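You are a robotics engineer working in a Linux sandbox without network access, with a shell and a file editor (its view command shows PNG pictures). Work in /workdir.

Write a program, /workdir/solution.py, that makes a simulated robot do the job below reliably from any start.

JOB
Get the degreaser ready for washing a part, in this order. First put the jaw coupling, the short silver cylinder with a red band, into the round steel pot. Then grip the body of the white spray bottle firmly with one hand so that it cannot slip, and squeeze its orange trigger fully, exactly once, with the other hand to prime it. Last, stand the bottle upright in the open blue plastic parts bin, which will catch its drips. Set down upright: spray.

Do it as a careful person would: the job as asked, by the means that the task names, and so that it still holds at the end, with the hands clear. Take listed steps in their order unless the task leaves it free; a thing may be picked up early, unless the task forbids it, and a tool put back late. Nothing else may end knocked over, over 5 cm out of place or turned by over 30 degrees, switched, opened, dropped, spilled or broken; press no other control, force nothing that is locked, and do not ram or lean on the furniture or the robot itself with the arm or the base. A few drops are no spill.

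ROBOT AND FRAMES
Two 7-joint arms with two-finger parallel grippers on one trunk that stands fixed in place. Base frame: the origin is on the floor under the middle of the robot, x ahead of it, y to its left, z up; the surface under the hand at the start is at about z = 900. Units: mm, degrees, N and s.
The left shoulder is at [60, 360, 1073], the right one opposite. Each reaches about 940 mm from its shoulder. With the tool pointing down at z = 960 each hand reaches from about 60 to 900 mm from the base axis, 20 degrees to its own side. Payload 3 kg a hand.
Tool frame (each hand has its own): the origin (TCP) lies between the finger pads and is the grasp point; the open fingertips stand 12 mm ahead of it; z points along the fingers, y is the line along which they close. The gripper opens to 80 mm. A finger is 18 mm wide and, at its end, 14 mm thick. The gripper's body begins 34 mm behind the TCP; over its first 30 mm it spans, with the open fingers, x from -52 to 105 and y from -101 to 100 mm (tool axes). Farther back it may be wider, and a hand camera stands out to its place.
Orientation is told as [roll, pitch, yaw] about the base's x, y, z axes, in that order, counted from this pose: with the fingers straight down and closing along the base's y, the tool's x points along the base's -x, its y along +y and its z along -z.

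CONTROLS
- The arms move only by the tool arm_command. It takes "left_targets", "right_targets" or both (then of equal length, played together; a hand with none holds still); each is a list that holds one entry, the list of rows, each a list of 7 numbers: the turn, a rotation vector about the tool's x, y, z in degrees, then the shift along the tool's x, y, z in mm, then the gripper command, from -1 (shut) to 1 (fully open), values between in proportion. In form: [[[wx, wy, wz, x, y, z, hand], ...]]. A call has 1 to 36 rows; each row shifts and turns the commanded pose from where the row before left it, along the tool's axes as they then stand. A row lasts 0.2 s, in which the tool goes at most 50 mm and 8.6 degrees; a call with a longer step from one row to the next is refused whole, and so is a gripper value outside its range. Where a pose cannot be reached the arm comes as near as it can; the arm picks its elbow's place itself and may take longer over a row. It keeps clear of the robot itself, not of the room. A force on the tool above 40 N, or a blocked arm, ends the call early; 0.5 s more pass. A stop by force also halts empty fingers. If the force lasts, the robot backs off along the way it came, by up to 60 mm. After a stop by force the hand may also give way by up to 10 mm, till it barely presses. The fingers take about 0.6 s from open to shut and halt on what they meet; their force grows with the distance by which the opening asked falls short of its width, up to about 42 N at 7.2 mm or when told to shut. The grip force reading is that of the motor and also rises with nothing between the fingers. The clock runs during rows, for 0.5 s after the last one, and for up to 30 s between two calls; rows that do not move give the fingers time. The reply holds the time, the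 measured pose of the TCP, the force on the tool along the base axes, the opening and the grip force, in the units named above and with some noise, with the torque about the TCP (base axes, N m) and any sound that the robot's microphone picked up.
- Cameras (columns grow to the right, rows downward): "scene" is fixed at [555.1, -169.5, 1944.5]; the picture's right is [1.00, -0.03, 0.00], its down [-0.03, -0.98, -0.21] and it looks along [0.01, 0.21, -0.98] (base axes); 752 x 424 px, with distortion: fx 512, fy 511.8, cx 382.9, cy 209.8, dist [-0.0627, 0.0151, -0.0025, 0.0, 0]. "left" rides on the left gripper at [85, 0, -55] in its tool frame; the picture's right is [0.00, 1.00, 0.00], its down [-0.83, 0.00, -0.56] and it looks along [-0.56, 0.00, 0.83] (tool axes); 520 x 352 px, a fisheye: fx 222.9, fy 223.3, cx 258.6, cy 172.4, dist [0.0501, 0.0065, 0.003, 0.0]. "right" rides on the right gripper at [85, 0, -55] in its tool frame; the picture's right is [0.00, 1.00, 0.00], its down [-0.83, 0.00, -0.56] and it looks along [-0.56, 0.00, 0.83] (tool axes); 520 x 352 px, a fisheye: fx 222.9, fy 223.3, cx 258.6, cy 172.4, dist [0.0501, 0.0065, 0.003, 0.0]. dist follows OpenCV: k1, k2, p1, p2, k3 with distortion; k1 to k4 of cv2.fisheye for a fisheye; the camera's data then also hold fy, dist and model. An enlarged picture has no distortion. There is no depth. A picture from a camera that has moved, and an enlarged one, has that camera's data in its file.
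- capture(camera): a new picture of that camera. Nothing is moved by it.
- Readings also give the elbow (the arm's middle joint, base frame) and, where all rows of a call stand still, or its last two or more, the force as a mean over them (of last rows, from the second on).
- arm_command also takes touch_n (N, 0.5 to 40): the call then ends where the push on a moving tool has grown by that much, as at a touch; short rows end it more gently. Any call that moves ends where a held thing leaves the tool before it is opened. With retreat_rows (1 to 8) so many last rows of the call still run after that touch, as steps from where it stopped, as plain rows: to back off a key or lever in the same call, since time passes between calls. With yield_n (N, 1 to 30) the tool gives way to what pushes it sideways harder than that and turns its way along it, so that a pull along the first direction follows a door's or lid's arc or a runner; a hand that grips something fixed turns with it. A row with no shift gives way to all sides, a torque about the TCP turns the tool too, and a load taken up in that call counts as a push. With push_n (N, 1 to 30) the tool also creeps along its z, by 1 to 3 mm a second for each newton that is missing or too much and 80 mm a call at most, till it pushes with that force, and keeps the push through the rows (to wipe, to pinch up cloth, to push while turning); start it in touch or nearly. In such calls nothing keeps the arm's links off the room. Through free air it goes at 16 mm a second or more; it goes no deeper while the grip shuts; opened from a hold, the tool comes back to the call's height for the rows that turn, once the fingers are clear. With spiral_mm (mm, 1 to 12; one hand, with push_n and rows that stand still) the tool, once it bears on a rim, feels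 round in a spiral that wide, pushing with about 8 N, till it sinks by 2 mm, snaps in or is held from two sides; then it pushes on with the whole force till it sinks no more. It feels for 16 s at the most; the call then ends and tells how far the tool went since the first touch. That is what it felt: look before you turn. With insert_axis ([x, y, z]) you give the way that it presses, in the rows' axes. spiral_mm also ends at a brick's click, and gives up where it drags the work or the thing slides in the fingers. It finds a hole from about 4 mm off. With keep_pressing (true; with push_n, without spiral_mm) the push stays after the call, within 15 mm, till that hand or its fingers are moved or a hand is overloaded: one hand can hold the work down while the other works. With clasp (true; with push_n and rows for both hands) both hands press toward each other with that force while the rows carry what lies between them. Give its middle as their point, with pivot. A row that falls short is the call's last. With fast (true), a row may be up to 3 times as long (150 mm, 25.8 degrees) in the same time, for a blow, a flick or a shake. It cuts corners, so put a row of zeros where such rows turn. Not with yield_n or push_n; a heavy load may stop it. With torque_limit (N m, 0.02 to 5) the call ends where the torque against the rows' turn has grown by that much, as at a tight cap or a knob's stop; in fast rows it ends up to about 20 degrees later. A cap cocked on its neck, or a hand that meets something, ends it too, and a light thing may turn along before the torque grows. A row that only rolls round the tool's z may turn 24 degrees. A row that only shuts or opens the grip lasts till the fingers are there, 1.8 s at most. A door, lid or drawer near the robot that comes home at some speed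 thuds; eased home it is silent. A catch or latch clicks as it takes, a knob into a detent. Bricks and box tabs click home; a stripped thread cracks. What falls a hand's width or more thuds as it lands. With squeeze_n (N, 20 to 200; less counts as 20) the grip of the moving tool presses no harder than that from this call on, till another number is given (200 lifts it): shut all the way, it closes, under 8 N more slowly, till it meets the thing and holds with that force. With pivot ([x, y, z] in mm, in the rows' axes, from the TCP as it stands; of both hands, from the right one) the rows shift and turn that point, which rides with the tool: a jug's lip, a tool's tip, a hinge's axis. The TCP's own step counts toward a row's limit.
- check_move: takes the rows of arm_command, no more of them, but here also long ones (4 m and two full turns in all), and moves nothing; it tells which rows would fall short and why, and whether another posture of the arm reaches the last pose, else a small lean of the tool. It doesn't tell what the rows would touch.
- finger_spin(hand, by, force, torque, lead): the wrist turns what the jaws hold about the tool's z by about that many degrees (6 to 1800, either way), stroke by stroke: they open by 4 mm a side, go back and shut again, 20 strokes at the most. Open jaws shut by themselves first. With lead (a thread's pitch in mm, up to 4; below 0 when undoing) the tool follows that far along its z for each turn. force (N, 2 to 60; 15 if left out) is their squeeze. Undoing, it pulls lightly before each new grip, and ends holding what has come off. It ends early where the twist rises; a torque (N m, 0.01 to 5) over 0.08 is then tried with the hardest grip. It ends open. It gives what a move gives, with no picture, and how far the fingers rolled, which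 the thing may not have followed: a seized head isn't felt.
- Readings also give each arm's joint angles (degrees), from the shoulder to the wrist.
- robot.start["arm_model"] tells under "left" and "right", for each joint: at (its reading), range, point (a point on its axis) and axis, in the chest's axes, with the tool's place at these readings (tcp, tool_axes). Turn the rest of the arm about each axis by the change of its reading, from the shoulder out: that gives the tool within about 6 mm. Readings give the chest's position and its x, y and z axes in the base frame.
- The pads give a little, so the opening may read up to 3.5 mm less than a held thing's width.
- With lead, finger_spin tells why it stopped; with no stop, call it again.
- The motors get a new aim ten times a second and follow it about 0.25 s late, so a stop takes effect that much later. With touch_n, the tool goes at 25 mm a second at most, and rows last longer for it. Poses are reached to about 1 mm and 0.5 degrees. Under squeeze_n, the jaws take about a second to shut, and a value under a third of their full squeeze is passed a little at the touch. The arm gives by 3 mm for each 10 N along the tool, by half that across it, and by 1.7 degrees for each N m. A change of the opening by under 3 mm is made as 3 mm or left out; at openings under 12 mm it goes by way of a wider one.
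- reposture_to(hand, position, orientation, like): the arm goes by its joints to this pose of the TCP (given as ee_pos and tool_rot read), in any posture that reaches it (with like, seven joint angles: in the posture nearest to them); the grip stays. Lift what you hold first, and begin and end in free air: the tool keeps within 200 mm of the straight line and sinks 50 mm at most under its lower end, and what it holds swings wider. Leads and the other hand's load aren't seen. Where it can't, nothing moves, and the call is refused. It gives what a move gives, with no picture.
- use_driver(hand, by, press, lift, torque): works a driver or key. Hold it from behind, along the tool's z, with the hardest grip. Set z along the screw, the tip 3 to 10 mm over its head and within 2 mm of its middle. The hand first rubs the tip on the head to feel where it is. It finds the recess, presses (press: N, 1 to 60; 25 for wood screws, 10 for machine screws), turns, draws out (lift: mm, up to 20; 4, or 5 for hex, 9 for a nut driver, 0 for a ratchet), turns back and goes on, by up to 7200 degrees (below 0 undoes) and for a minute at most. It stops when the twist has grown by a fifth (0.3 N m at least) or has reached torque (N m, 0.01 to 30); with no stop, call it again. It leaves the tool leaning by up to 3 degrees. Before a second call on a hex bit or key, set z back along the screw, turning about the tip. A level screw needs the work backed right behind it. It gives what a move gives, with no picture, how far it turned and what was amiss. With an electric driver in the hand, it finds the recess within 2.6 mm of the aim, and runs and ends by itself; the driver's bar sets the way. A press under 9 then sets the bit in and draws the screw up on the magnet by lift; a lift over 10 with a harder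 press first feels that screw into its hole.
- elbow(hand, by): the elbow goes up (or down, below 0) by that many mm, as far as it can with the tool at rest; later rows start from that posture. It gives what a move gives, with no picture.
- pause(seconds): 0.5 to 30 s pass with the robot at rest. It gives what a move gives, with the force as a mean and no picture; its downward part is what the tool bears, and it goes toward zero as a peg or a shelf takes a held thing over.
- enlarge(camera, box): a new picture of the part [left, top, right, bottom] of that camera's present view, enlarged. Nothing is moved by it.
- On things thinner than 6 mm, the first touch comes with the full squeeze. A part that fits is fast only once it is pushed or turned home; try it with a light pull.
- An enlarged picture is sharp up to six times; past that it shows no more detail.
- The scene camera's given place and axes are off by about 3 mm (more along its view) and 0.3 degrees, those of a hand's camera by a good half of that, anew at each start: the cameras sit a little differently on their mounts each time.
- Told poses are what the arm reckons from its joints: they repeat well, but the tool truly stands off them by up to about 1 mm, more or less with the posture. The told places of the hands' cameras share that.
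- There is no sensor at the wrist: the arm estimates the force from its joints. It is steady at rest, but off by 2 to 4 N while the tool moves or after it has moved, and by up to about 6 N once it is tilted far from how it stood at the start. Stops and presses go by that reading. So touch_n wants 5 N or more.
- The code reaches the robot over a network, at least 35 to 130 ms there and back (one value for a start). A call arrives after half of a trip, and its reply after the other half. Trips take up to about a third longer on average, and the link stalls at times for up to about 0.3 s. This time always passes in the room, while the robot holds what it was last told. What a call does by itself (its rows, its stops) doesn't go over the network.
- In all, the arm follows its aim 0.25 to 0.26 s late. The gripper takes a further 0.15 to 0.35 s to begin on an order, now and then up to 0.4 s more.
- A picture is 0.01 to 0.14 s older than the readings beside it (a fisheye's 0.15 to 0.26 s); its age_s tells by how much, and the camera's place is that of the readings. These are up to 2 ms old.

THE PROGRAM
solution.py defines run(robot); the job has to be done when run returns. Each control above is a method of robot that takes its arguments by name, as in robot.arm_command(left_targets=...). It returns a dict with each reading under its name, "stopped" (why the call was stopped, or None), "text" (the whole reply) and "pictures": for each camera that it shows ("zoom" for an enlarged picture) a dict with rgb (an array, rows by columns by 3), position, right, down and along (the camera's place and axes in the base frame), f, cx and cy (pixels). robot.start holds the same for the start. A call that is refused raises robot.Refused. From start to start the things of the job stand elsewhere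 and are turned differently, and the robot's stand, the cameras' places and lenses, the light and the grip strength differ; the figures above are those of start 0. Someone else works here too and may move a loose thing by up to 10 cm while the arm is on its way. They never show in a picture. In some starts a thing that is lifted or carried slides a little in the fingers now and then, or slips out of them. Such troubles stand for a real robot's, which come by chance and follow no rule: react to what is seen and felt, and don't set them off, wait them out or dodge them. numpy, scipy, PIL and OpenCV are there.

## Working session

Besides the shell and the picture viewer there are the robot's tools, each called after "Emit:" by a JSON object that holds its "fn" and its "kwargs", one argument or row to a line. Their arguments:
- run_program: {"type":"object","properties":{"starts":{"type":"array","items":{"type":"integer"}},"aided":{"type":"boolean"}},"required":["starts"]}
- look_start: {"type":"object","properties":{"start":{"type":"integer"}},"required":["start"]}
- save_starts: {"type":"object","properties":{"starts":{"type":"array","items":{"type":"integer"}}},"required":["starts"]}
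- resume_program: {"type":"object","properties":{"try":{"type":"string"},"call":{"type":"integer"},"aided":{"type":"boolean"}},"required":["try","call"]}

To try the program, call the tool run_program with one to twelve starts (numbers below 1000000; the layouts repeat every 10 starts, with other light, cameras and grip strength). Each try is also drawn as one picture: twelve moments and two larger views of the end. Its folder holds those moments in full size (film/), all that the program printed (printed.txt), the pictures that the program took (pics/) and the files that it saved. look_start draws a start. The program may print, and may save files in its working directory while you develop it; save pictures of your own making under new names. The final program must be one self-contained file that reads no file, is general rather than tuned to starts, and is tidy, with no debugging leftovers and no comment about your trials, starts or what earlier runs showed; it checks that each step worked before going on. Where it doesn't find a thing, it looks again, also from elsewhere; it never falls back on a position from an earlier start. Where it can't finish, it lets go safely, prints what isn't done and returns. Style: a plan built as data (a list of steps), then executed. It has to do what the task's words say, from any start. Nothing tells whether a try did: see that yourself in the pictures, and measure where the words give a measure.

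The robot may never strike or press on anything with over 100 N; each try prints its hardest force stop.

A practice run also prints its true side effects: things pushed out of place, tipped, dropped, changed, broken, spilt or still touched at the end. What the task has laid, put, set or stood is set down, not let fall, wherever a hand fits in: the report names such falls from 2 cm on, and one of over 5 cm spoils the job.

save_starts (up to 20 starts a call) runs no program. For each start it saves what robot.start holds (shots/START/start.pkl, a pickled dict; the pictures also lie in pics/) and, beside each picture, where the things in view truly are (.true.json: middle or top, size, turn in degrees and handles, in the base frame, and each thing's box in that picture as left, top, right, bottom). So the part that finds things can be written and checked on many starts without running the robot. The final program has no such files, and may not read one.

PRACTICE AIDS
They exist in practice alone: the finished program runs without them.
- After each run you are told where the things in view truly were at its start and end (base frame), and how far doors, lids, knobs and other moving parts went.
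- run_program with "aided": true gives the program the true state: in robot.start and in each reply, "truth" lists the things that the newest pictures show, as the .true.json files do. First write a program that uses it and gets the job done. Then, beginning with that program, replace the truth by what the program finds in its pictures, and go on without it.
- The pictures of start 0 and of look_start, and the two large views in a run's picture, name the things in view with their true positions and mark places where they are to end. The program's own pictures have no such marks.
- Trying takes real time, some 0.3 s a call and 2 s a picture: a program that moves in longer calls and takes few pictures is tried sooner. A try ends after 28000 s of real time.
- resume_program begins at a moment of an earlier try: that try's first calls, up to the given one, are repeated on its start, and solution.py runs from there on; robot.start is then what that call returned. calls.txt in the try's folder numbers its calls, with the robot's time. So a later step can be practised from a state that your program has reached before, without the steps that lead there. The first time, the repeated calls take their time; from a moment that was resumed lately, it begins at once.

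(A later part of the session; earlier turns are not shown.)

```bash
cd /workdir && cat src/20_arm.py src/30_hand.py
```

```text
# --------------------------------------------------------------------------------------------
# Foreseeing what a move of an arm does
# --------------------------------------------------------------------------------------------

MIN_GAP = 10.0  # least room that a planned move leaves round the arm
MIN_SLACK = 3.0  # least angle that it leaves before a joint's end
OVERHEAD = 150.0  # a plain way to a pose comes down on it from this high
CLUTTER_HEIGHT = 45.0  # allowed for whatever else lies on the bench

# Upright blocks with round corners: (u of the middle, half length, half width, rounding, foot, top)
BLOCKS = {
    "coupling": [(0, 0, 0, COUPLING_RADIUS, 0, COUPLING_HEIGHT)],
    "pot": [(0, 0, 0, POT_RADIUS, 0, POT_HEIGHT)],
    "bin": [(0, BIN_HALF_LENGTH, BIN_HALF_WIDTH, 0, 0, BIN_HEIGHT)],
    "bottle": [(0, 27, 3, 26, 0, 125), (0, 20, 0, 22, 125, 165), (0, 3, 0, 19, 165, 226),
               (9, 49, 12, 0, 226, 270), (39, 9, 7, 0, 200, 226)],
}

# Balls (x, y, z, radius) that cover the hand and the last link, in the tool's axes
HAND_BALLS = np.array(
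    [(0, y, z, 24) for y in (-82, -50, -17, 17, 50, 82) for z in (-55, -93)]
    + [(0, side * 47, 2, 12) for side in (-1, 1)] + [(0, side * 58, -20, 13) for side in (-1, 1)]
    + [(-40, 0, -64, 25), (91, 0, -67, 22), (50, 0, -84, 20), (0, 68, -132, 30), (0, -65, -112, 18),
       (0, 0, -135, 46), (0, 0, -175, 48), (0, 0, -215, 52), (0, 0, -255, 48)], float)
# Balls that cover a thing that is carried, in its own frame
LOAD_BALLS = {
    "coupling": np.array([(0, 0, 26, 34)], float),
    "bottle": np.array([(u, 0, z, 33) for u in (-24, 24) for z in (27, 85)]
                       + [(0, 0, 145, 35), (-15, 0, 248, 30), (32, 0, 245, 32)], float),
}


def thing_gap(name, place, points):
    """Distance from points to a thing."""
    offset = points - place[..., :3]
    u = abs((offset * unit(place[..., 3])).sum(-1)[..., None] - [b[0] for b in BLOCKS[name]])
    v = abs((offset * unit(place[..., 3] + 90.0)).sum(-1))[..., None]
    _, length, width, rounding, foot, top = np.array(BLOCKS[name], float).T
    level = np.hypot(np.maximum(u - length, 0), np.maximum(v - width, 0)) - rounding
    upright = np.maximum(foot - offset[..., 2:], offset[..., 2:] - top)
    return np.hypot(np.maximum(level, 0), np.maximum(upright, 0)).min(-1)


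def on_tool(balls, tcp, tool):
    """Balls that ride with the tool, in the base frame, for each of its positions and axes."""
    centres = balls[:, :3] @ tool.transpose(0, 2, 1) + tcp[:, None]
    return np.dstack([centres, np.broadcast_to(balls[:, 3], centres.shape[:2])])


class Bench:
    """What a move has to keep clear of: the bench, the things, the clutter and the other arm."""

    CELL = 5.0

    def __init__(self, things, room, arm_balls=None):
        self.things, self.room, self.arm_balls = things, room, arm_balls

    @classmethod
    def mapped(cls, things, views):
        """Clutter is assumed wherever no view shows bare wood and no known thing stands."""
        grid = plane_grid(BENCH_X, BENCH_Y, TABLE_Z, cls.CELL)
        bare = np.max([view.tones(grid)["wood"] for view in views], 0) > 0.5
        for name, place in things.items():
            bare |= thing_gap(name, place, grid) < 22.0
        clutter = cv2.morphologyEx((~bare).astype(np.uint8), cv2.MORPH_OPEN, np.ones((2, 2)))
        return cls(things, cls.CELL * cv2.distanceTransform(1 - clutter, cv2.DIST_L2, 5))

    def without(self, *names):
        return Bench({n: p for n, p in self.things.items() if n not in names},
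                     self.room, self.arm_balls)

    def with_thing(self, name, place):
        return Bench({**self.things, name: place}, self.room, self.arm_balls)

    def with_arm(self, balls):
        return Bench(self.things, self.room, balls)

    def beside(self, hand):
        """The bench with that hand's arm as it stands."""
        return self.with_arm(hand.arm.balls(hand.joints)[0])

    def cases(self, chosen):
        """The bench for some of many cases, where a thing or the other arm stands differently in each."""
        things = {name: place[chosen] if place.ndim == 3 else place for name, place in self.things.items()}
        return Bench(things, self.room, self.arm_balls[chosen] if np.ndim(self.arm_balls) == 3 else self.arm_balls)

    def clutter_room(self, points):
        """Level distance to the nearest clutter; none is left outside the map."""
        column = np.round((points[..., 0] - BENCH_X[0]) / self.CELL).astype(int)
        row = np.round((points[..., 1] - BENCH_Y[0]) / self.CELL).astype(int)
        rows, columns = self.room.shape
        inside = (row >= 0) & (row < rows) & (column >= 0) & (column < columns)
        return self.room[row.clip(0, rows - 1), column.clip(0, columns - 1)] * inside

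    def floor_room(self, points):
        """Level distance from points on the bench to the nearest thing of any kind."""
        return np.min([self.clutter_room(points)]
                      + [thing_gap(name, place, points) for name, place in self.things.items()], 0)

    def gap(self, balls, table=True):
        """The least room round each set of balls (sets by balls by 4)."""
        points, height = balls[..., :3], balls[..., 2] - TABLE_Z
        gap = np.hypot(self.clutter_room(points), np.maximum(height - CLUTTER_HEIGHT, 0))
        if table:
            gap = np.minimum(gap, height)
        for name, place in self.things.items():
            gap = np.minimum(gap, thing_gap(name, place, points))
        if self.arm_balls is not None:
            other, radii = self.arm_balls[..., :3].swapaxes(-1, -2), self.arm_balls[..., None, :, 3]
            squared = ((points ** 2).sum(-1)[..., None] + (other ** 2).sum(-2)[..., None, :]
                       - 2 * points @ other)
            gap = np.minimum(gap, (np.sqrt(abs(squared)) - radii).min(-1))
        return (gap - balls[..., 3]).min(-1)


class Arm:
    """An arm's kinematics, for many moves at once. The arm takes the least joint motion."""

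    def __init__(self, model, chest_position, chest_axes):
        chest = np.array(chest_axes, float)
        self.rest = np.radians(model["at"])
        self.limits = np.radians(model["range"]).T
        self.points = np.array(model["point"]) @ chest + chest_position
        self.axes = np.array(model["axis"]) @ chest
        self.axes /= np.linalg.norm(self.axes, axis=1, keepdims=True)
        self.crosses = [np.cross(np.eye(3), axis) for axis in self.axes]
        self.tcp = np.array(model["tcp"]) @ chest + chest_position
        self.tool = Rotation.from_matrix((np.array(model["tool_axes"]) @ chest).T).as_matrix()
        self.shoulder = self.points[1]

    def forward(self, joints):
        """The TCP, the tool's axes, and each joint's point and axis."""
        turn, shift = np.tile(np.eye(3), (len(joints), 1, 1)), np.zeros((len(joints), 3))
        points, axes = [], []
        for i, cross in enumerate(self.crosses):
            points.append(turn @ self.points[i] + shift)
            axes.append(turn @ self.axes[i])
            angle = (joints[:, i] - self.rest[i])[:, None, None]
            turn = turn @ (np.eye(3) + np.sin(angle) * cross + (1 - np.cos(angle)) * (cross @ cross))
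            shift = points[-1] - turn @ self.points[i]
        return turn @ self.tcp + shift, turn @ self.tool, np.stack(points, 1), np.stack(axes, 1)

    def _cover(self, tcp, tool, points, axes):
        upper, elbow, wrist, side = points[:, 2], points[:, 3], points[:, 4], axes[:, 5]
        back = axes[:, 4] * np.sign(((elbow - wrist) * axes[:, 4]).sum(-1))[:, None]
        flange = tcp - 207.0 * tool[..., 2]
        links = [(upper, 75), (elbow, 80), (wrist + 330 * back, 65), (wrist + 260 * back, 60),
                 (wrist + 195 * back + 45 * side, 55), (wrist + 130 * back + 75 * side, 42),
                 (wrist + 65 * back + 80 * side, 45), (wrist + 75 * side, 58), (wrist, 60),
                 ((wrist + flange) / 2, 55)]
        links = np.stack([np.column_stack([c, np.full(len(c), r)]) for c, r in links], 1)
        return np.concatenate([links, on_tool(HAND_BALLS, tcp, tool)], 1)

    def balls(self, joints):
        """Balls that cover the arm in each of the postures."""
        return self._cover(*self.forward(np.atleast_2d(joints)))

    def _gap(self, state, bench, load):
        gap = bench.gap(self._cover(*state))
        if load is not None:
            gap = np.minimum(gap, bench.gap(on_tool(load, *state[:2]), table=False))
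        return gap

    def _strain(self, joints):
        """A cost for postures near a joint's end or near full stretch, and the least slack."""
        slack = np.degrees(np.minimum(joints - self.limits[0], self.limits[1] - joints))
        slack[:, 3] = np.minimum(slack[:, 3], np.degrees(joints[:, 3]) - 32.0)
        return 2 * (ramp(slack, 30.0, MIN_SLACK) ** 2).sum(1), slack.min(1)

    def trace(self, joints, start, moves, margin=0.0):
        """Follow straight moves, each (poses, bench, load), for many cases at once.

        Gives the joints at the end and a cost, which is infinite where the moves can't be made.
        An arm that starts too near to something may move, as long as it gets no nearer.
        """
        start, *goals = np.broadcast_arrays(np.atleast_2d(start), *[move[0] for move in moves])
        joints = np.array(np.broadcast_to(joints, (len(start), 7)))
        cost = np.zeros(len(start))
        for goal, (_, bench, load) in zip(goals, moves):
            alive = np.isfinite(cost)
            if alive.any():
                joints[alive], more = self._follow(joints[alive], start[alive], goal[alive],
                                                   bench.cases(alive), load, margin)
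                cost[alive] += more
            start = goal
        return joints, cost

    def _follow(self, joints, start, goal, bench, load, margin):
        span = np.maximum(np.linalg.norm((goal - start)[:, :3], axis=1),
                          4.0 * abs(goal - start)[:, 3:].max(1))
        steps = int(np.clip(span.max() / 25.0, 2, 22))
        cost, state = span / 300.0, self.forward(joints)
        least_gap = np.minimum(MIN_GAP + margin, self._gap(state, bench, load) - 0.5)
        least_slack = np.minimum(MIN_SLACK + margin, self._strain(joints)[1] - 0.5)
        for share in np.append(np.arange(1, steps + 1) / steps, 1.0):
            aim = start + share * (goal - start)
            tcp, tool, points, axes = state
            twist = np.cross(tool, tool_axes(aim[:, 3], aim[:, 4]), axis=1).sum(2) / 2
            error = np.hstack([(aim[:, :3] - tcp) / 1000.0, twist])
            jacobian = np.dstack([np.cross(axes, tcp[:, None] - points) / 1000.0, axes])
            square = jacobian.transpose(0, 2, 1) @ jacobian + 1e-5 * np.eye(6)
            change = (jacobian @ np.linalg.solve(square, error[..., None]))[..., 0]
            joints = joints + change.clip(-0.5, 0.5)
            state = self.forward(joints)
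            gap, (strain, slack) = self._gap(state, bench, load), self._strain(joints)
            cost += 0.15 * abs(change).sum(1) + (strain + 4 * ramp(gap, 60.0, MIN_GAP) ** 2) / steps
            lurches = abs(change).max(1) > 0.1 + 0.012 * span / steps
            cost[lurches | (gap < least_gap) | (slack < least_slack)] = np.inf
        cost[np.linalg.norm(state[0] - goal[:, :3], axis=1) > 3.0] = np.inf
        return joints, cost

    def route(self, joints, start, goal, bench, load=None, then=(), margin=0.0):
        """Waypoints of a clear way to a pose, after which the moves `then` work too; or None.

        With a load, the way keeps the goal's tilt and height.
        """
        random = np.random.default_rng(0)
        for count in (100, 600):
            shares = np.stack([random.uniform(0, 0.5, count), random.uniform(0.5, 1, count)])
            detours = random.uniform([-240, -240, 0, -30, -10], [120, 240, 260, 30, 40],
                                     (2, count, 5)) * random.uniform(0, 1, (count, 1))
            ways = start + shares[..., None] * (goal - start) + detours
            ways[:, 0] = [start + (goal - start) / 3, goal - (goal - start) / 3]
            ways[:, 1], ways[:, 2] = raised(goal, OVERHEAD), raised(start, OVERHEAD)
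            ways[:, 3:9] = [[start], [goal]]
            ways[:, 3:9, 2] = np.maximum(ways[:, 3:9, 2], TABLE_Z + np.linspace(200, 460, 6))
            ways[..., 4] = np.minimum(ways[..., 4], 90.0)
            if load is not None:
                ways[..., 2], ways[..., 4] = goal[2], goal[4]
            moves = [(pose, bench, load) for pose in (*ways, goal)] + list(then)
            _, cost = self.trace(joints, start, moves, margin)
            best = int(np.argmin(cost))
            if np.isfinite(cost[best]):
                return [goal] if best == 0 else [*ways[:, best], goal]
        return None


# --------------------------------------------------------------------------------------------
# Driving a hand
# --------------------------------------------------------------------------------------------

FAST, LOADED, SLOW, CREEP = 44.0, 26.0, 14.0, 4.0  # longest step of a row
WIDE_OPEN = 80.0
ROWS_PER_CALL = 36


class Setback(Exception):
    """A step went otherwise than planned. The job goes on from a new look at the bench."""


class Hand:
    """One arm with its gripper."""

    def __init__(self, robot, name):
        start = robot.start
        self.robot, self.name, self.reading = robot, name, start
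        self.arm = Arm(start["arm_model"][name], start["chest position"], start["chest axes"])
        self.side = 1.0 if name == "left" else -1.0
        self.parking = np.array([300.0, self.side * 430.0, 1290.0, 0.0, 90.0])
        self.other = None
        self.grip_order = 1.0
        self.setbacks = Counter()  # how often each of its grips has come to nothing

    def _read(self, what):
        return np.array(self.reading[f"{self.name}_{what}"], float)

    @property
    def joints(self):
        return np.radians(self._read("joint angles"))

    @property
    def width(self):
        return float(self._read("grip_width"))

    @property
    def squeeze(self):
        return float(self._read("grasp_force"))

    @property
    def axes(self):
        turn = Rotation.from_euler("xyz", self._read("tool_rot"), degrees=True).as_matrix()
        return turn * [-1.0, 1.0, -1.0]

    @property
    def pose(self):
        _, y, z = self.axes.T
        heading = np.degrees(np.arctan2(-y[0], y[1]))
        return poses(self._read("ee_pos"), heading, np.degrees(np.arctan2(-z[2], z @ unit(heading))))

    def _send(self, rows, **options):
        """Play rows; gives the reason if they were stopped."""
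        rows = [[*map(float, row), self.grip_order] for row in rows]
        for first in range(0, len(rows), ROWS_PER_CALL):
            targets = {f"{self.name}_targets": [rows[first:first + ROWS_PER_CALL]]}
            self.reading = self.robot.arm_command(**targets, **options)
            if self.reading["stopped"]:
                return self.reading["stopped"]
        return None

    def _rows(self, goal, step):
        """Rows along the straight way to a pose, eased in and out."""
        start, axes = self.pose, self.axes
        span = max(np.linalg.norm((goal - start)[:3]), 6.0 * np.linalg.norm((goal - start)[3:]))
        count = int(np.pi / 2 * span / step) + 1
        rows, at = [], start
        for share in np.sin(np.pi / 2 * np.arange(1, count + 1) / count) ** 2:
            pose = start + share * (goal - start)
            turned = tool_axes(pose[3], pose[4])
            rows.append([*Rotation.from_matrix(axes.T @ turned).as_rotvec(degrees=True),
                         *(pose - at)[:3] @ axes])
            at, axes = pose, turned
        return rows

    def move(self, goal, step=FAST):
        """Go straight to a pose through free air."""
        if np.linalg.norm(goal - self.pose) < 0.8:
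            return
        stopped = self._send(self._rows(goal, step))
        if stopped:
            raise Setback(f"the {self.name} hand was {stopped}")
        if np.linalg.norm(goal - self.pose) > 12.0:
            raise Setback(f"the {self.name} hand fell short of a pose")

    def feel(self, goal, force):
        """Go gently toward a pose till something is touched. Gives the distance that is left."""
        self._send(self._rows(goal, CREEP), touch_n=force)
        return float(np.linalg.norm((goal - self.pose)[:3]))

    def open_to(self, width):
        self.grip_order = float(np.clip(2.0 * width / WIDE_OPEN - 1.0, -1.0, 1.0))
        for _ in range(3):
            if abs(self.width - width) < 1.0:
                break
            self._send(np.zeros((3, 6)))

    def shut(self):
        """Shut the fingers with full force. Gives the width of what they hold."""
        self.grip_order = -1.0
        self._send(np.zeros((6, 6)))
        return self.width

    def holds(self):
        return self.grip_order == -1.0 and self.width > 12.0

    def settle(self):
        self.reading = self.robot.pause(seconds=0.5)
```

```bash
cd /workdir && cat src/40_planner.py
```

```text
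# --------------------------------------------------------------------------------------------
# Choosing hands, grips and places
# --------------------------------------------------------------------------------------------

# A part that is gripped: the openings with which the fingers go round it and let go of it, the
# openings that they read on it, and how far below the grip they go in
Part = namedtuple("Part", "name entry loose widths dip")
HUB = Part("coupling", WIDE_OPEN, 42.0, (33.0, 58.0), 0.0)
NECK = Part("bottle's neck", 58.0, 41.0, (24.0, 37.0), 7.0)
HEAD = Part("bottle's head", 62.0, 46.0, (16.0, 30.0), 0.0)
BODY = Part("bottle's body", WIDE_OPEN, WIDE_OPEN, (46.0, 62.0), 0.0)
TRIGGER = Part("fully drawn trigger", WIDE_OPEN, WIDE_OPEN, (42.0, 53.5), 0.0)
HEAD_COST = 6.0

# Where the pads' middle goes in the thing's frame, the hand's heading against the thing's yaw,
# its tilt, and a cost for a grip that is less sure
Grip = namedtuple("Grip", "part u z turn tilt cost", defaults=[0.0])
CARRYING_GRIPS = {
    "coupling": [Grip(HUB, 0, 51, 0, 90), Grip(HUB, 0, 52, 0, 75, cost=5.0)],
    "bottle": [Grip(NECK, 0, 190, side * turn, tilt)
               for side in (-1, 1) for turn, tilt in ((81, 20), (70, 18), (58, 13), (48, 9))]
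              + [Grip(HEAD, 0, 255, 0, 42, cost=HEAD_COST), Grip(HEAD, 6, 258, 180, 54, cost=HEAD_COST)],
}
BODY_GRIP = Grip(BODY, -27, 98, 0, 30)
TRIGGER_GRIPS = [Grip(TRIGGER, 15.5, 205.5, side * 90, 15) for side in (-1, 1)]

# The actions. A hand comes to its standoff straight from its parking pose, or from overhead.
Grasp = namedtuple("Grasp", "hand grip overhead")
Carry = namedtuple("Carry", "thing grasp source target container")
Prime = namedtuple("Prime", "hold squeeze")

CONTAINER = {"coupling": "pot", "bottle": "bin"}
LIFTS = {"coupling": (105.0, 300.0), "bottle": (32.0, 70.0, 116.0)}
STANDOFF = 110.0  # from where a hand goes straight in
PAD_MIDDLE = 3.0  # ahead of the TCP
CARRY_COST, SETBACK_COST = 12.0, 3.0
MARGIN_NOW, MARGIN_LATER = 3.0, 7.0  # more room and slack, asked of the next action and of later ones


def grip_pose(place, grip):
    heading = wrap(place[..., 3] + grip.turn)
    fingers = tool_axes(heading, np.full_like(heading, grip.tilt))[..., 2]
    pads = place[..., :3] + grip.u * unit(place[..., 3]) + [0.0, 0.0, grip.z]
    return poses(pads - PAD_MIDDLE * fingers, heading, grip.tilt)


def held_place(pose, grip):
    """The place of a thing that a hand at this pose holds."""
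    place = np.array([0.0, 0.0, 0.0, wrap(pose[3] - grip.turn)])
    place[:3] = (pose - grip_pose(place, grip))[:3]
    return place


def load_balls(name, grip):
    """Balls that cover a gripped thing, in the tool's axes."""
    pose, balls = grip_pose(np.zeros(4), grip), LOAD_BALLS[name]
    return np.column_stack([(balls[:, :3] - pose[:3]) @ tool_axes(pose[3], pose[4]), balls[:, 3]])


def turned_about(points, yaws):
    """Places at each of the points with each of the yaws."""
    return np.array([(*point[:3], yaw) for point in points for yaw in yaws], float).reshape(-1, 4)


def places_inside(name, container):
    """The ways in which a thing may stand in its container."""
    if name == "coupling":
        return turned_about([container[:3] + [0, 0, POT_FLOOR]], range(-120, 121, 15))
    yaws = [container[3] + end + skew for end in (0, 180) for skew in range(-36, 37, 12)]
    return turned_about([container[:3] + [0, 0, BIN_FLOOR]], yaws)


def moves_in(target, overhead, outer, inner):
    """The moves to a pose, with what they must keep clear of before and after the standoff."""
    before = backed(target, STANDOFF)
    return [(raised(before, overhead), outer, None), (before, outer, None), (target, inner, None)]


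def way_over(carry, joints, start, bench, margin=0.0):
    """Waypoints that take a held thing over its target, no higher than need be; or None."""
    (hand, grip, _), bench = carry.grasp, bench.without(carry.thing)
    load, down = load_balls(carry.thing, grip), grip_pose(carry.target, grip)
    inside = bench.without("pot") if carry.container == "pot" else bench
    for lift in LIFTS[carry.thing]:
        over = raised(down, lift)
        up = raised(start, over[2] - start[2])
        lifted, cost = hand.arm.trace(joints, start, [(up, bench, load)], margin)
        hanging = on_tool(load, over[None, :3], tool_axes(over[None, 3], over[None, 4]))
        if np.isfinite(cost[0]) and bench.gap(hanging, table=False)[0] > MIN_GAP + margin:
            then = [(down, inside, None), (backed(down, STANDOFF), inside, None)]
            way = hand.arm.route(lifted, up, over, bench, load, then, margin)
            if way is not None:
                return [up, *way]
    return None


def workable(carry, bench):
    """Whether a whole carry can be made by its parked hand."""
    hand, grip, overhead = carry.grasp
    target, bench = grip_pose(carry.source, grip), bench.beside(hand.other)
    moves = moves_in(target, overhead, bench, bench.without(carry.thing))
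    joints, cost = hand.arm.trace(hand.joints, hand.pose, moves)
    return np.isfinite(cost[0]) and way_over(carry, joints, target, bench, MARGIN_NOW) is not None


def reach(hand, grip, name, places, bench, margin, inner=None, lift=0.0):
    """The ways in which a parked hand gets to grip a thing at the places, and can lift it.

    Gives for each way the number of the place, the overhead, the joints at the end and a cost.
    """
    targets = grip_pose(places, grip)
    offset = targets[:, :3] - hand.arm.shoulder
    outward = np.degrees(np.arctan2(offset[:, 1], offset[:, 0]))
    likely = (abs(wrap(targets[:, 3] - outward)) < 110.0) & (np.linalg.norm(offset, axis=1) < 1000.0)
    overheads = [OVERHEAD] if margin >= MARGIN_LATER else [OVERHEAD, 0.0]
    number, overhead = np.tile(np.flatnonzero(likely), len(overheads)), np.repeat(overheads, likely.sum())
    outer, inner = bench.with_thing(name, places[:, None]).cases(number), (inner or bench).cases(number)
    moves = moves_in(targets[number], overhead, outer, inner) + [(raised(targets[number], lift), inner, None)]
    joints, cost = hand.arm.trace(hand.joints, hand.pose, moves, margin)
    cost += np.where(overhead > 0, 0.0, 1.0) + (grip.cost + SETBACK_COST * hand.setbacks[grip]) / 2
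    found = np.isfinite(cost)
    return number[found], overhead[found], joints[found], cost[found]


class Relay:
    """The carries that can bring a thing from where it is into its container.

    The places are the thing's present one, free spots on the bench (if asked for) and the goals.
    """

    def __init__(self, name, hands, bench, over_spots):
        self.name, self.hands, self.bench = name, hands, bench.without(name)
        now, round_thing = bench.things[name], name == "coupling"
        self.sources = turned_about([now], range(-120, 121, 15) if round_thing else [now[3]])
        spots = plane_grid((480, 860), (-330, 340), TABLE_Z, 45.0).reshape(-1, 3)
        self.spots = turned_about(spots[(self.bench.floor_room(spots) > 80.0) & over_spots],
                                  range(-90, 91, 45) if round_thing else range(-180, 180, 20))
        self.goals = places_inside(name, bench.things[CONTAINER[name]])
        self.places = np.vstack([self.sources, self.spots, self.goals])
        number = np.arange(len(self.places))
        self.is_source = number < len(self.sources)
        self.is_goal = number >= len(self.sources) + len(self.spots)
        self.links = [self._links(hand, grip) for hand in hands for grip in CARRYING_GRIPS[name]]

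    def _links(self, hand, grip):
        """The places that a hand can serve with a grip, and the cost of each carry between them."""
        name, bench, lifts = self.name, self.bench.beside(hand.other), LIFTS[self.name]
        inside, rim = (bench.without("pot"), lifts[0]) if name == "coupling" else (bench, lifts[-1])
        ways = [reach(hand, grip, name, self.sources, bench, MARGIN_NOW, lift=lifts[0]),
                reach(hand, grip, name, self.spots, bench, MARGIN_LATER, lift=lifts[0]),
                reach(hand, grip, name, self.goals, bench, MARGIN_NOW, inside, rim)]
        ways[1][0][:] += len(self.sources)
        ways[2][0][:] += len(self.sources) + len(self.spots)
        served, overhead, joints, cost = map(np.concatenate, zip(*ways))
        costs = CARRY_COST + cost[:, None] + cost + 0.5 * cdist(joints, joints, "cityblock")
        costs[cdist(joints, joints, "chebyshev") > 2.4] = np.inf
        return hand, grip, served, overhead, costs

    def spread(self, ending):
        """The cost from each place on, given the cost of ending up at each."""
        ahead = ending.copy()
        for _ in range(3):
            for _, _, served, _, costs in self.links:
                np.minimum.at(ahead, served, (costs + ahead[served]).min(1, initial=np.inf))
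        return ahead

    def to_container(self):
        return self.spread(np.where(self.is_goal, 0.0, np.inf))

    def first_carries(self, ahead):
        """The carries from the present place that leave least to do, each with the whole cost."""
        options = []
        for hand, grip, served, overhead, costs in self.links:
            total = np.where(self.is_source[served], np.inf, costs + ahead[served])[self.is_source[served]]
            for best in np.argsort(total, axis=None)[:4]:
                i, j = np.unravel_index(best, total.shape)
                container = CONTAINER[self.name] if self.is_goal[served[j]] else None
                options.append((total[i, j], Carry(self.name, Grasp(hand, grip, overhead[i]),
                                                   *self.places[served[[i, j]]], container)))
        return options

    def primings(self, places, margin):
        """For each of the places, the cost of priming the bottle there, and the way to do it."""
        least, ways = np.full(len(places), np.inf), [None] * len(places)
        for holder, squeezer in (self.hands, self.hands[::-1]):
            held, overhead, joints, cost = reach(holder, BODY_GRIP, "bottle", places, self.bench.beside(squeezer), margin)
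            balls = holder.arm.balls(joints)
            balls[:, -len(HAND_BALLS):, 3] -= margin  # the room between the two hands never varies
            bench = self.bench.with_arm(balls)
            for grip in TRIGGER_GRIPS:
                for i, over, _, more in zip(*reach(squeezer, grip, "bottle", places[held], bench, margin)):
                    if cost[i] + more < least[held[i]]:
                        least[held[i]] = cost[i] + more
                        ways[held[i]] = Prime(Grasp(holder, BODY_GRIP, overhead[i]), Grasp(squeezer, grip, over))
        return least, ways

    def to_container_primed(self):
        """The cost from each free spot on, for a bottle that has yet to be primed."""
        cost = np.full(len(self.places), np.inf)
        cost[~self.is_source & ~self.is_goal] = self.primings(self.spots, MARGIN_LATER)[0]
        ahead = self.spread(cost + np.minimum(self.to_container(), 10 * CARRY_COST))
        return np.where(self.is_goal, np.inf, ahead)
```

```bash
cd /workdir && cat src/50_job.py src/60_plan.py
```

```text
# --------------------------------------------------------------------------------------------
# Doing the work
# --------------------------------------------------------------------------------------------

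LOOKOUTS = [(520.0, 200.0, 1330.0, -20.0, 90.0), (640.0, 400.0, 1310.0, 10.0, 90.0)]  # left; mirrored
LOOK_FROM = {"coupling": (STANDOFF, 45.0), "bottle": (STANDOFF, 75.0, 45.0, 20.0)}
COUPLING_FLATS, COUPLING_SEATED = 38.0, 44.0  # held wider than the latter, it may twist out
FINGERS_IN_POT = 14.0  # how far the TCP gets below the pot's rim, with the coupling held by its flats
SLIDE_AT_MOST = 30.0
FIRM, TOUCH, SET_DOWN = 25.0, 8.0, 10.0

# How a hand that has gone in gets out again: its opening, the height that it first drops to, the way back
Exit = namedtuple("Exit", "opening height back")


def within(value, limits):
    return limits[0] <= value <= limits[1]


class Job:
    """The robot's hands, what it knows of the bench, and its skills."""

    def __init__(self, robot):
        self.robot = robot
        self.hands = [Hand(robot, "left"), Hand(robot, "right")]
        self.hands[0].other, self.hands[1].other = self.hands[::-1]
        self.bench = None
        self.potted = self.squeezed = self.primed = False
        self.exits = {}  # of the hands that have gone in to a thing, in the order of going in
        self.tried = []  # the grasps of the present action
        self.carrier = None

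    # ---- Looking ----

    def view(self, camera):
        return View(self.robot.capture(camera=camera)["pictures"][camera])

    def all_views(self):
        self.hands[0].settle()
        return {camera: self.view(camera) for camera in ("scene", "left", "right")}

    def sharpen(self, name, matches, views):
        """Measure a thing again in enlarged pictures."""
        cameras, sharp = {view: camera for camera, view in views.items()}, []
        for view, _, place in (match for match in matches if match[0] in cameras):
            pixels = view.project(placed(THINGS[name].outline, place))
            middle, half = (pixels.min(0) + pixels.max(0)) / 2, 0.7 * np.ptp(pixels, axis=0).max()
            box = np.clip([middle - half, middle + half], 0, view.rgb.shape[1::-1]).astype(int)
            if np.ptp(box, axis=0).min() > 20:
                reply = self.robot.enlarge(camera=cameras[view], box=box.ravel().tolist())
                zoom = View(reply["pictures"]["zoom"], view.wood)
                sharp.append((zoom, *THINGS[name].measure(zoom, THINGS[name].confirm(zoom, place)[1])))
        return [match for match in sharp if match[1] > FAINT] or matches

    def survey(self):
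        """Take both hands out of the way and find the things and the free room."""
        self.tried = []
        for hand in self.hands:
            self.park(hand)
        views = self.all_views()
        seen = list(views.values())
        found = {name: identify(name, seen) for name in THINGS if name != "coupling" or not self.potted}
        if found["bottle"]:
            found["bottle"] = self.sharpen("bottle", found["bottle"], views)
        for lookout in LOOKOUTS:
            for hand in self.hands:
                if not all(found.values()):
                    hand.move(np.array(lookout) * [1, hand.side, 1, hand.side, 1])
                    hand.settle()
                    seen.append(self.view(hand.name))
                    hand.move(hand.parking)
                    found = {name: matches or identify(name, seen) for name, matches in found.items()}
        missing = [name for name, matches in found.items() if not matches]
        if missing:
            raise Setback("not found: " + ", ".join(missing))
        self.bench = Bench.mapped({name: mean_place(matches) for name, matches in found.items()}, seen)

    def look_for_changes(self, *names):
        """Look round the things' last places without moving. Tells whether any has been moved."""
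        views, moved = list(self.all_views().values()), False
        for name in names:
            last = self.bench.things[name]
            matches = identify(name, views, last)
            if matches and apart(mean_place(matches), last) > 20.0:
                self.bench.things[name], moved = mean_place(matches), True
        return moved

    def sight(self, hand, name):
        """A thing's place as the hand's camera shows it; None if it isn't near its last place."""
        hand.settle()
        view, thing, last = self.view(hand.name), THINGS[name], self.bench.things[name]
        score, place = thing.measure(view, last)
        if score < FAINT:
            score, place = thing.measure(view, thing.confirm(view, last)[1])
        return place if score >= FAINT else None

    def track(self, hand, name):
        """Measure a thing's place again. Tells whether it is still there."""
        place = self.sight(hand, name)
        if place is not None:
            self.bench.things[name] = place
        return place is not None

    # ---- Going about ----

    def obstacles(self, hand):
        return self.bench.beside(hand.other)

    def park(self, hand):
        if np.linalg.norm(hand.pose - hand.parking) < 15.0:
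            return
        way = self.bench and hand.arm.route(hand.joints, hand.pose, hand.parking, self.obstacles(hand))
        for pose in way or [raised(hand.pose, max(hand.parking[2] - hand.pose[2], 0.0)), hand.parking]:
            hand.move(pose)

    def reach_for(self, grasp, name, yaw=None):
        """Bring open fingers round a thing, looking at it again and again on the way in."""
        hand, grip, overhead = grasp
        self.tried.append(grasp)

        def target():
            place = self.bench.things[name]
            pose = grip_pose(place if yaw is None else np.append(place[:3], yaw), grip)
            return raised(pose, -grip.part.dip)

        obstacles = self.obstacles(hand)
        moves = moves_in(raised(target(), grip.part.dip), overhead, obstacles, obstacles.without(name))
        if np.isinf(hand.arm.trace(hand.joints, hand.pose, moves)[1][0]):
            raise Setback(f"no clear way to the {name}")
        hand.open_to(grip.part.entry)
        hand.move(moves[0][0])
        for standoff in LOOK_FROM[name]:
            self.exits[hand] = Exit(grip.part.entry, np.inf, STANDOFF - standoff)
            hand.move(backed(target(), standoff), LOADED if standoff == STANDOFF else SLOW)
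            if not self.track(hand, name):
                raise Setback(f"the {name} is no longer where it was")
        self.exits[hand] = Exit(grip.part.entry, np.inf, STANDOFF)
        if hand.feel(target(), TOUCH) > 4.0:
            raise Setback(f"touched something on the way to the {grip.part.name}")
        place = self.sight(hand, name)
        if place is None or apart(place, self.bench.things[name]) > 12.0:
            raise Setback(f"the {name} has shifted")

    def withdraw(self):
        """Set down whatever is carried, let go, and draw the hands back, the last one first."""
        hand, self.carrier = self.carrier, None
        if hand is not None and hand.holds():
            hand.feel(raised(hand.pose, -300.0), SET_DOWN)
        while self.exits:
            hand, way = self.exits.popitem()
            hand.open_to(way.opening)
            hand.move(raised(hand.pose, min(way.height - hand.pose[2], 0.0)), CREEP)
            hand.move(backed(hand.pose, way.back), SLOW)

    # ---- Carrying ----

    def take_coupling(self, carry):
        hand = carry.grasp.hand
        self.reach_for(carry.grasp, "coupling", yaw=carry.source[3])
        if hand.shut() > COUPLING_SEATED:
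            turned = hand.pose + np.outer([40, -40, 30, -30], [0, 0, 0, 1, 0])
            clear = self.obstacles(hand).without("coupling")
            _, cost = hand.arm.trace(hand.joints, hand.pose,
                                     [(turned, clear, None), (backed(turned, STANDOFF), clear, None)])
            if np.isfinite(cost.min()):
                hand.open_to(72.0)
                hand.move(turned[np.argmin(cost + [0, 0, 1, 1])], LOADED)
                hand.shut()

    def take_bottle(self, carry):
        hand, grip, _ = carry.grasp
        self.reach_for(carry.grasp, "bottle")
        self.exits[hand] = Exit(grip.part.loose, np.inf, STANDOFF)
        if grip.part.dip:
            hand.open_to(grip.part.loose)
            hand.move(raised(hand.pose, grip.part.dip), CREEP)
        hand.shut()

    def ferry(self, carry):
        """Take the held thing over its target, turned otherwise if need be.

        Gives the carry as it is then going, or None if there was no way.
        """
        hand = carry.grasp.hand
        for turn in (0.0, 20.0, -20.0):
            turned = carry._replace(target=carry.target + [0.0, 0.0, 0.0, turn])
            way = way_over(turned, hand.joints, hand.pose, self.obstacles(hand))
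            if way is not None:
                hand.move(way[0], SLOW)
                for pose in way[1:]:
                    hand.move(pose, LOADED)
                if not hand.holds():
                    raise Setback(f"the {carry.thing} has slipped out")
                return turned
        return None

    def lower(self, hand, goal):
        """Lower a held thing till it touches. Tells whether that was near the goal; if not, it is raised again."""
        start = hand.pose
        if hand.feel(goal, SET_DOWN) < SLIDE_AT_MOST + 8.0:
            return True
        hand.move(start, SLOW)
        return False

    def lower_into_pot(self, carry):
        hand, grip, _ = carry.grasp

        def over_pot(height):
            pose = grip_pose(np.append(self.bench.things["pot"][:3], carry.target[3]), grip)
            return raised(pose, height - pose[2])

        rim = TABLE_Z + POT_HEIGHT
        depth = FINGERS_IN_POT - 0.9 * max(hand.width - COUPLING_FLATS, 0.0) - (90.0 - grip.tilt) / 6.0
        for clearance in (18.0, 12.0):
            if not self.track(hand, "pot"):
                hand.move(raised(hand.pose, grip_pose(carry.target, grip)[2] + LIFTS["coupling"][0] - hand.pose[2]), SLOW)
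                return False
            hand.move(over_pot(rim + COUPLING_HEIGHT + clearance), SLOW)
        return self.lower(hand, over_pot(rim - depth))

    def deliver(self, carry):
        """Stand the held thing on its target, following a container that is moved. Tells whether it did."""
        hand, grip, _ = carry.grasp
        for _ in range(3):
            if carry.container is not None:
                carry = carry._replace(target=np.append(self.bench.things[carry.container][:2], carry.target[2:]))
            carry = self.ferry(carry)
            if carry is None:
                return False
            if carry.container == "pot":
                if self.lower_into_pot(carry):
                    return True
                self.look_for_changes("pot")
            elif carry.container is None or not self.look_for_changes("bin"):
                if self.lower(hand, raised(grip_pose(carry.target, grip), -8.0)):
                    return True
        return False

    def carry(self, carry):
        (hand, grip, _), name = carry.grasp, carry.thing
        (self.take_coupling if name == "coupling" else self.take_bottle)(carry)
        if not within(hand.width, grip.part.widths):
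            raise Setback(f"the {grip.part.name} isn't between the fingers")
        source = np.append(self.bench.things[name][:3], held_place(hand.pose, grip)[3])
        self.carrier, height = hand, hand.pose[2] + BIN_FLOOR if grip.part is NECK else np.inf
        self.exits[hand] = Exit(max(grip.part.loose, hand.width + 4.0), height, STANDOFF)
        if not self.deliver(carry):
            carry = carry._replace(target=source, container=None)
            if not self.deliver(carry):
                raise Setback(f"found no place to set the {name} down")
        if not hand.holds():
            raise Setback(f"the {name} has slipped out")
        self.carrier = None
        self.bench.things[name] = held_place(hand.pose, grip)
        self.bench.things[name][2] = carry.target[2]
        self.withdraw()
        if not self.track(hand, name):
            raise Setback(f"the {name} doesn't stand where it was set down")
        if carry.container == "pot":
            self.potted = self.track(hand, "pot") and apart(self.bench.things["pot"], self.bench.things[name]) < 20.0

    # ---- Priming ----

    def prime(self, way):
        holder, squeezer = way.hold.hand, way.squeeze.hand
        self.reach_for(way.hold, "bottle")
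        if not within(holder.shut(), BODY.widths) or holder.squeeze < FIRM:
            raise Setback("the bottle's body isn't held firmly")
        self.reach_for(way.squeeze, "bottle")
        holder.settle()
        if not within(holder.width, BODY.widths) or holder.squeeze < FIRM:
            raise Setback("the bottle's body is no longer held firmly")
        middle = squeezer.pose
        squeezer.move(grip_pose(self.bench.things["bottle"], way.squeeze.grip._replace(u=12.5)), CREEP)
        self.squeezed = True
        if squeezer.shut() > TRIGGER.widths[1]:
            squeezer.shut()
        self.primed = within(squeezer.width, TRIGGER.widths)
        self.squeezed = squeezer.width >= TRIGGER.widths[0]
        squeezer.open_to(WIDE_OPEN)
        squeezer.move(middle, CREEP)
        self.withdraw()


# --------------------------------------------------------------------------------------------
# The plan
# --------------------------------------------------------------------------------------------

def best_carry(job, options, at_most=np.inf):
    """The cheapest of the (cost, carry) options that can be made in full; or None."""
    cheapest = sorted((option for option in options if option[0] < at_most), key=lambda option: option[0])
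    return next((carry for _, carry in cheapest[:12] if workable(carry, job.bench)), None)


def carry_to_container(job, name):
    """A carry straight into the container if there is a fair one, else the first of several."""
    for over_spots, at_most in ((False, 3.3 * CARRY_COST), (True, np.inf)):
        relay = Relay(name, job.hands, job.bench, over_spots)
        carry = best_carry(job, relay.first_carries(relay.to_container()), at_most)
        if carry is not None:
            return carry
    return None


def next_for_coupling(job):
    """Carry the coupling on; where the bottle is in the way, that is stood aside first."""
    carry = carry_to_container(job, "coupling")
    if carry is None:
        relay = Relay("bottle", job.hands, job.bench, over_spots=True)
        room = np.minimum(*(apart(relay.places, job.bench.things[name]) for name in ("coupling", "pot")))
        ahead = relay.to_container_primed() + 4 * CARRY_COST * ramp(room, 280.0, 130.0)
        carry = best_carry(job, relay.first_carries(ahead))
    return carry


def next_for_priming(job):
    """Prime the bottle where it stands, or first stand it where both hands get at it with ease."""
    if job.squeezed:
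        raise Setback("the trigger didn't go fully home, and may not be squeezed again")
    relay = Relay("bottle", job.hands, job.bench, over_spots=False)
    (cost,), (priming,) = relay.primings(relay.sources, MARGIN_NOW)
    if cost < 2.5 * CARRY_COST:
        return priming
    relay = Relay("bottle", job.hands, job.bench, over_spots=True)
    return best_carry(job, relay.first_carries(relay.to_container_primed())) or priming


def next_for_bin(job):
    return carry_to_container(job, "bottle")


def bottle_in_bin(job):
    bottle, parts_bin = job.bench.things["bottle"], job.bench.things["bin"]
    offset = bottle[:3] - parts_bin[:3]
    return (abs(offset @ unit(parts_bin[3])) < BIN_HALF_LENGTH - 35.0
            and abs(offset @ unit(parts_bin[3] + 90.0)) < BIN_HALF_WIDTH - 25.0)


Step = namedtuple("Step", "aim is_done next_action")

PLAN = [
    Step("put the jaw coupling into the pot", lambda job: job.potted, next_for_coupling),
    Step("hold the bottle and squeeze its trigger once", lambda job: job.primed, next_for_priming),
    Step("stand the bottle in the bin", bottle_in_bin, next_for_bin),
]
SKILLS = {Carry: Job.carry, Prime: Job.prime}
MOST_ROUNDS, MOST_SETBACKS = 14, 5


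def recover(job):
    """Let go of everything and note what has moved, so that the hands can leave safely."""
    for hand, grip, _ in job.tried:
        hand.setbacks[grip] += 1
    try:
        job.withdraw()
        if job.bench is not None:
            job.look_for_changes(*job.bench.things)
    except Setback as setback:
        print("While letting go:", setback)


def run(robot):
    job, steps, setbacks = Job(robot), list(PLAN), 0
    for _ in range(MOST_ROUNDS):
        try:
            job.survey()
            while steps and steps[0].is_done(job):
                print("Done:", steps.pop(0).aim)
            if not steps:
                return
            action = steps[0].next_action(job)
            if action is None:
                raise Setback("found no way to reach the things")
            SKILLS[type(action)](job, action)
        except (Setback, robot.Refused) as setback:
            print("Setback:", setback)
            recover(job)
            setbacks += 1
            if setbacks > MOST_SETBACKS:
                break
    for step in steps:
        print("Not done:", step.aim)
```

```bash
cd /workdir && cat build.sh dev/wrap.py dev/t_plan.py dev/util.py; ls dev runs | head -120
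```

```text
#!/bin/bash
# build.sh [dev]
cd /workdir; cat src/*.py > solution.py; [ "$1" = dev ] && cat dev/wrap.py >> solution.py; python -m py_compile solution.py; wc -l solution.py


# ======== development logging only ========
import time as _time, pickle as _pickle, builtins as _b, traceback as _tb
_log=open('log.txt','w',buffering=1); _T={}; _now=[0.0]; _n=[0]
def L(*a): _b.print(f'[{_n[0]:3d} {_now[0]:5.0f}]',*a,file=_log)
def print(*a): L('PRINT',*a); _b.print(*a)
_NAMES={'jaw coupling':'coupling','oil pot':'pot','degreaser spray':'bottle','blue parts bin':'bin'}
def _truth(r):
    for t in r.get('truth') or []:
        n=_NAMES.get(t['name'])
        if t['name']=='degreaser spray trigger': _T['trigger']=t['now']
        if not n: continue
        c=t.get('centre',t.get('top')); z=t['foot_top_z'][0] if 'foot_top_z' in t else 900.
        p=np.array([c[0],c[1],z,t['yaw']],float)
        if n=='bottle': p[3]=(p[3]+360)%360-180; p[:2]-=3.0*unit(p[3])[:2]
        if n=='bin': p[3]=wrap(p[3]-90)
        _C[n]=np.array(c,float); _T[n]=p; _T[n+'_tilt']=t.get('tilt',0)
def _err(n,p):
    if n not in _T: return ''
    e=p-_T[n]; e[3]=wrap(e[3]) if n in('bottle','bin') else 0
    return f'err {np.round(e,1).tolist()} tilt {_T[n+"_tilt"]}'
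class _Robot:
    def __init__(s,r): s._r=r; s.start=r.start; s.Refused=r.Refused; s.pics=[]; _truth(r.start)
    def __getattr__(s,k):
        def f(**kw):
            _n[0]+=1; r=getattr(s._r,k)(**kw); _now[0]=r.get('time_s',_now[0]); _truth(r)
            if r.get('stopped') and 'as much as was asked' not in r['stopped']: L('STOP',r['stopped'])
            for line in r['text'].splitlines():
                if line.startswith('heard'): L(line)
            if r.get('pictures'): s.pics.append((_n[0],k,kw,r['pictures'],dict(_T)))
            return r
        return f
def _patch(cls,name,after):
    f=getattr(cls,name)
    def g(self,*a,**k):
        t=_time.process_time(); r=f(self,*a,**k); after(self,r,_time.process_time()-t,*a,**k); return r
    setattr(cls,name,g)
_patch(Job,'survey',lambda s,r,t: [L('survey',n,np.round(p).tolist(),_err(n,p)) for n,p in s.bench.things.items()]+[L('  cpu',round(t,1),'joints',[np.round(np.degrees(h.joints)).tolist() for h in s.hands])])
_patch(Job,'sight',lambda s,r,t,h,n,*a: L('track',h.name,n,r is not None,np.round(s.bench.things[n] if r is None else r).tolist(),_err(n,s.bench.things[n] if r is None else r),'tcp z',h.pose[2]))
_patch(Job,'look_for_changes',lambda s,r,t,*ns: L('changes',r,[(n,_err(n,s.bench.things[n])) for n in ns]))
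_patch(Hand,'shut',lambda s,r,t: L('shut',s.name,r,s.squeeze))
_patch(Hand,'feel',lambda s,r,t,goal,force: L('feel',s.name,'left',round(r,1),'z',s.pose[2],'w',s.width,s.reading[s.name+'_force']))
class _Free:
    def cases(s,c): return s
    def gap(s,b,table=True): return np.full(len(b),999.)
_mv=Hand.move
def _move(self,goal,step=FAST):
    far=np.linalg.norm(goal-self.pose)>60
    if far: j,c=self.arm.trace(self.joints,self.pose,[(goal,_Free(),None)]); 
    try: _mv(self,goal,step)
    finally:
        if far: L('move',self.name,np.round(goal).tolist(),'off',round(float(np.linalg.norm(goal-self.pose)),1),'dq',np.round(np.degrees(abs(self.joints-j[0]).max())),'w',self.width)
Hand.move=_move
def _G(g): return f'{g.hand.name} {g.grip.part.name.split()[-1]} turn {g.grip.turn} tilt {g.grip.tilt} over {g.overhead:.0f}'
def _say(a):
    _cur[0]=a
    if isinstance(a,Carry): return f'CARRY {a.thing} {_G(a.grasp)} {np.round(a.source).tolist()} -> {np.round(a.target).tolist()} {a.container}'
    return f'PRIME {_G(a.hold)} | {_G(a.squeeze)}'
_cur=[None]; _C={}; _last=[None]
_snd=Hand._send
def _send(self,rows,**o):
    r=_snd(self,rows,**o); a=_cur[0]
    if isinstance(a,Carry) and a.grasp.hand is self and a.thing in _C and self.grip_order==-1:
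        rel=(_C[a.thing]-self.pose[:3])@np.array([unit(self.pose[3]),unit(self.pose[3]+90),[0,0,1]]).T
        now=np.array([*rel,_T[a.thing+'_tilt']])
        if _last[0] is None or abs(now-_last[0]).max()>1.9: L('  inhand',np.round(now).tolist(),'z',self.pose[2],'w',self.width); _last[0]=now
    return r
Hand._send=_send
for _k,_f in list(SKILLS.items()):
    SKILLS[_k]=lambda job,a,_f=_f:(L(_say(a)),_f(job,a))
_run=run
def run(robot):
    r=_Robot(robot)
    try: _run(r)
    except Exception: L(_tb.format_exc()); raise
    finally:
        for p in r.pics:
            for pic in p[3].values(): pic['rgb']=cv2.imencode('.png',pic['rgb'])[1]
        _pickle.dump(r.pics,open('pics.pkl','wb'))
import sys; sys.path.insert(0,'dev')
from util import *
g=load(); globals().update(g)
class R: pass
def fake(i):
    d,T=shot(i); r=R(); r.start=d; job=Job(r)
    job.bench=Bench.mapped(T,[View(p) for p in d['pictures'].values()])
    # the start pictures are partly hidden by the arms: use true clutter instead
    th=[]
    for c in ['scene','left','right']: th+=json.load(open(f'/workdir/shots/{i}/pics/000_{c}.true.json'))['things']
    grid=plane_grid(BENCH_X,BENCH_Y,TABLE_Z,5.0); cl=np.zeros(grid.shape[:2],np.uint8)
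    for t in th:
        if t['name'] not in NAMES and 'trigger' not in t['name'] and 'centre' in t: cl[apart(grid,t['centre'])<42]=1
    cl[grid[...,1]>390]=1
    job.bench.room=5*cv2.distanceTransform(1-cl,cv2.DIST_L2,5)
    for h in job.hands:
        empty=Bench({},job.bench.room*0+999)
        j,c=h.arm.trace(h.joints,h.pose,[(raised(h.pose,max(1290-h.pose[2],0)),empty,None),(h.parking,empty,None)])
        h.reading=dict(d); h.reading[h.name+'_joint angles']=np.degrees(j[0]); h.reading[h.name+'_ee_pos']=h.parking[:3]
    return job
def G(g): return f'{g.hand.name} {g.grip.part.name.split()[-1]} turn {g.grip.turn} tilt {g.grip.tilt} over {g.overhead:.0f}'
def say(a):
    if type(a).__name__=='Carry': return f'carry {a.thing} {G(a.grasp)} {np.round(a.source)} -> {np.round(a.target)} {a.container}'
    return f'prime {G(a.hold)} | {G(a.squeeze)}'
if __name__=='__main__':
  for i in map(int,sys.argv[1:]):
    job=fake(i); print('== start',i,{k:np.round(v).tolist() for k,v in job.bench.things.items()})
    steps=list(PLAN)
    for n in range(8):
        while steps and steps[0].is_done(job): steps.pop(0)
        if not steps: break
        t=time.time()
        try: a=steps[0].next_action(job)
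        except Setback as e: print('  ',e); break
        if a is None: print('   NO PLAN'); break
        print('  ',say(a),round(time.time()-t,1),'s')
        if type(a).__name__=='Carry':
            job.bench.things[a.thing]=a.target
            if a.container=='pot': job.potted=True; del job.bench.things['coupling']
        else: job.primed=True
import json,pickle,glob,os,sys,time
import numpy as np, cv2
def load(*parts):
    g={}
    src=''.join(open(p).read() for p in sorted(glob.glob('/workdir/src/*.py')) if not parts or os.path.basename(p)[:2] in parts)
    open('/tmp/cat_src.py','w').write(src)
    exec(compile(src,'/tmp/cat_src.py','exec'),g); return g
NAMES={'jaw coupling':'coupling','oil pot':'pot','degreaser spray':'bottle','blue parts bin':'bin'}
def places(things):
    out={}
    for t in things:
        n=NAMES.get(t['name'])
        if not n: continue
        c=t.get('centre',t.get('top')); z=t['foot_top_z'][0] if 'foot_top_z' in t else 900.
        p=np.array([c[0],c[1],z,t['yaw']],float)
        if n=='bottle':
            p[3]=(p[3]+360)%360-180; p[:2]-=3.0*np.array([np.cos(np.radians(p[3])),np.sin(np.radians(p[3]))])
        if n=='bin': p[3]=(p[3]-90+180)%360-180
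        out[n]=p
    return out
def shot(i):
    d=pickle.load(open(f'/workdir/shots/{i}/start.pkl','rb')); T=[]
    for c in ['scene','left','right']: T+=json.load(open(f'/workdir/shots/{i}/pics/000_{c}.true.json'))['things']
    return d,places(T)
dev:
col.py
e1.py
e2.py
e3.py
e4.py
e5.py
grips.py
kin0.py
lib0.py
pp.py
quiet.py
rect.py
show.py
t_balls.py
t_close.py
t_coarse.py
t_cover.py
t_map.py
t_plan.py
t_pot.py
util.py
wrap.py

runs:
002_start3
003_start0
004_start0
005_start9
006_start9
007_start0
007_start10
007_start19
007_start4
007_start5
007_start9
008_start0
008_start19
008_start4
008_start9
009_start1
009_start8
010_start0
010_start2
010_start4
010_start5
010_start6
010_start7
010_start9
011_start0
011_start1
011_start13
011_start16
011_start2
011_start3
011_start4
011_start5
011_start6
011_start7
011_start8
011_start9
```

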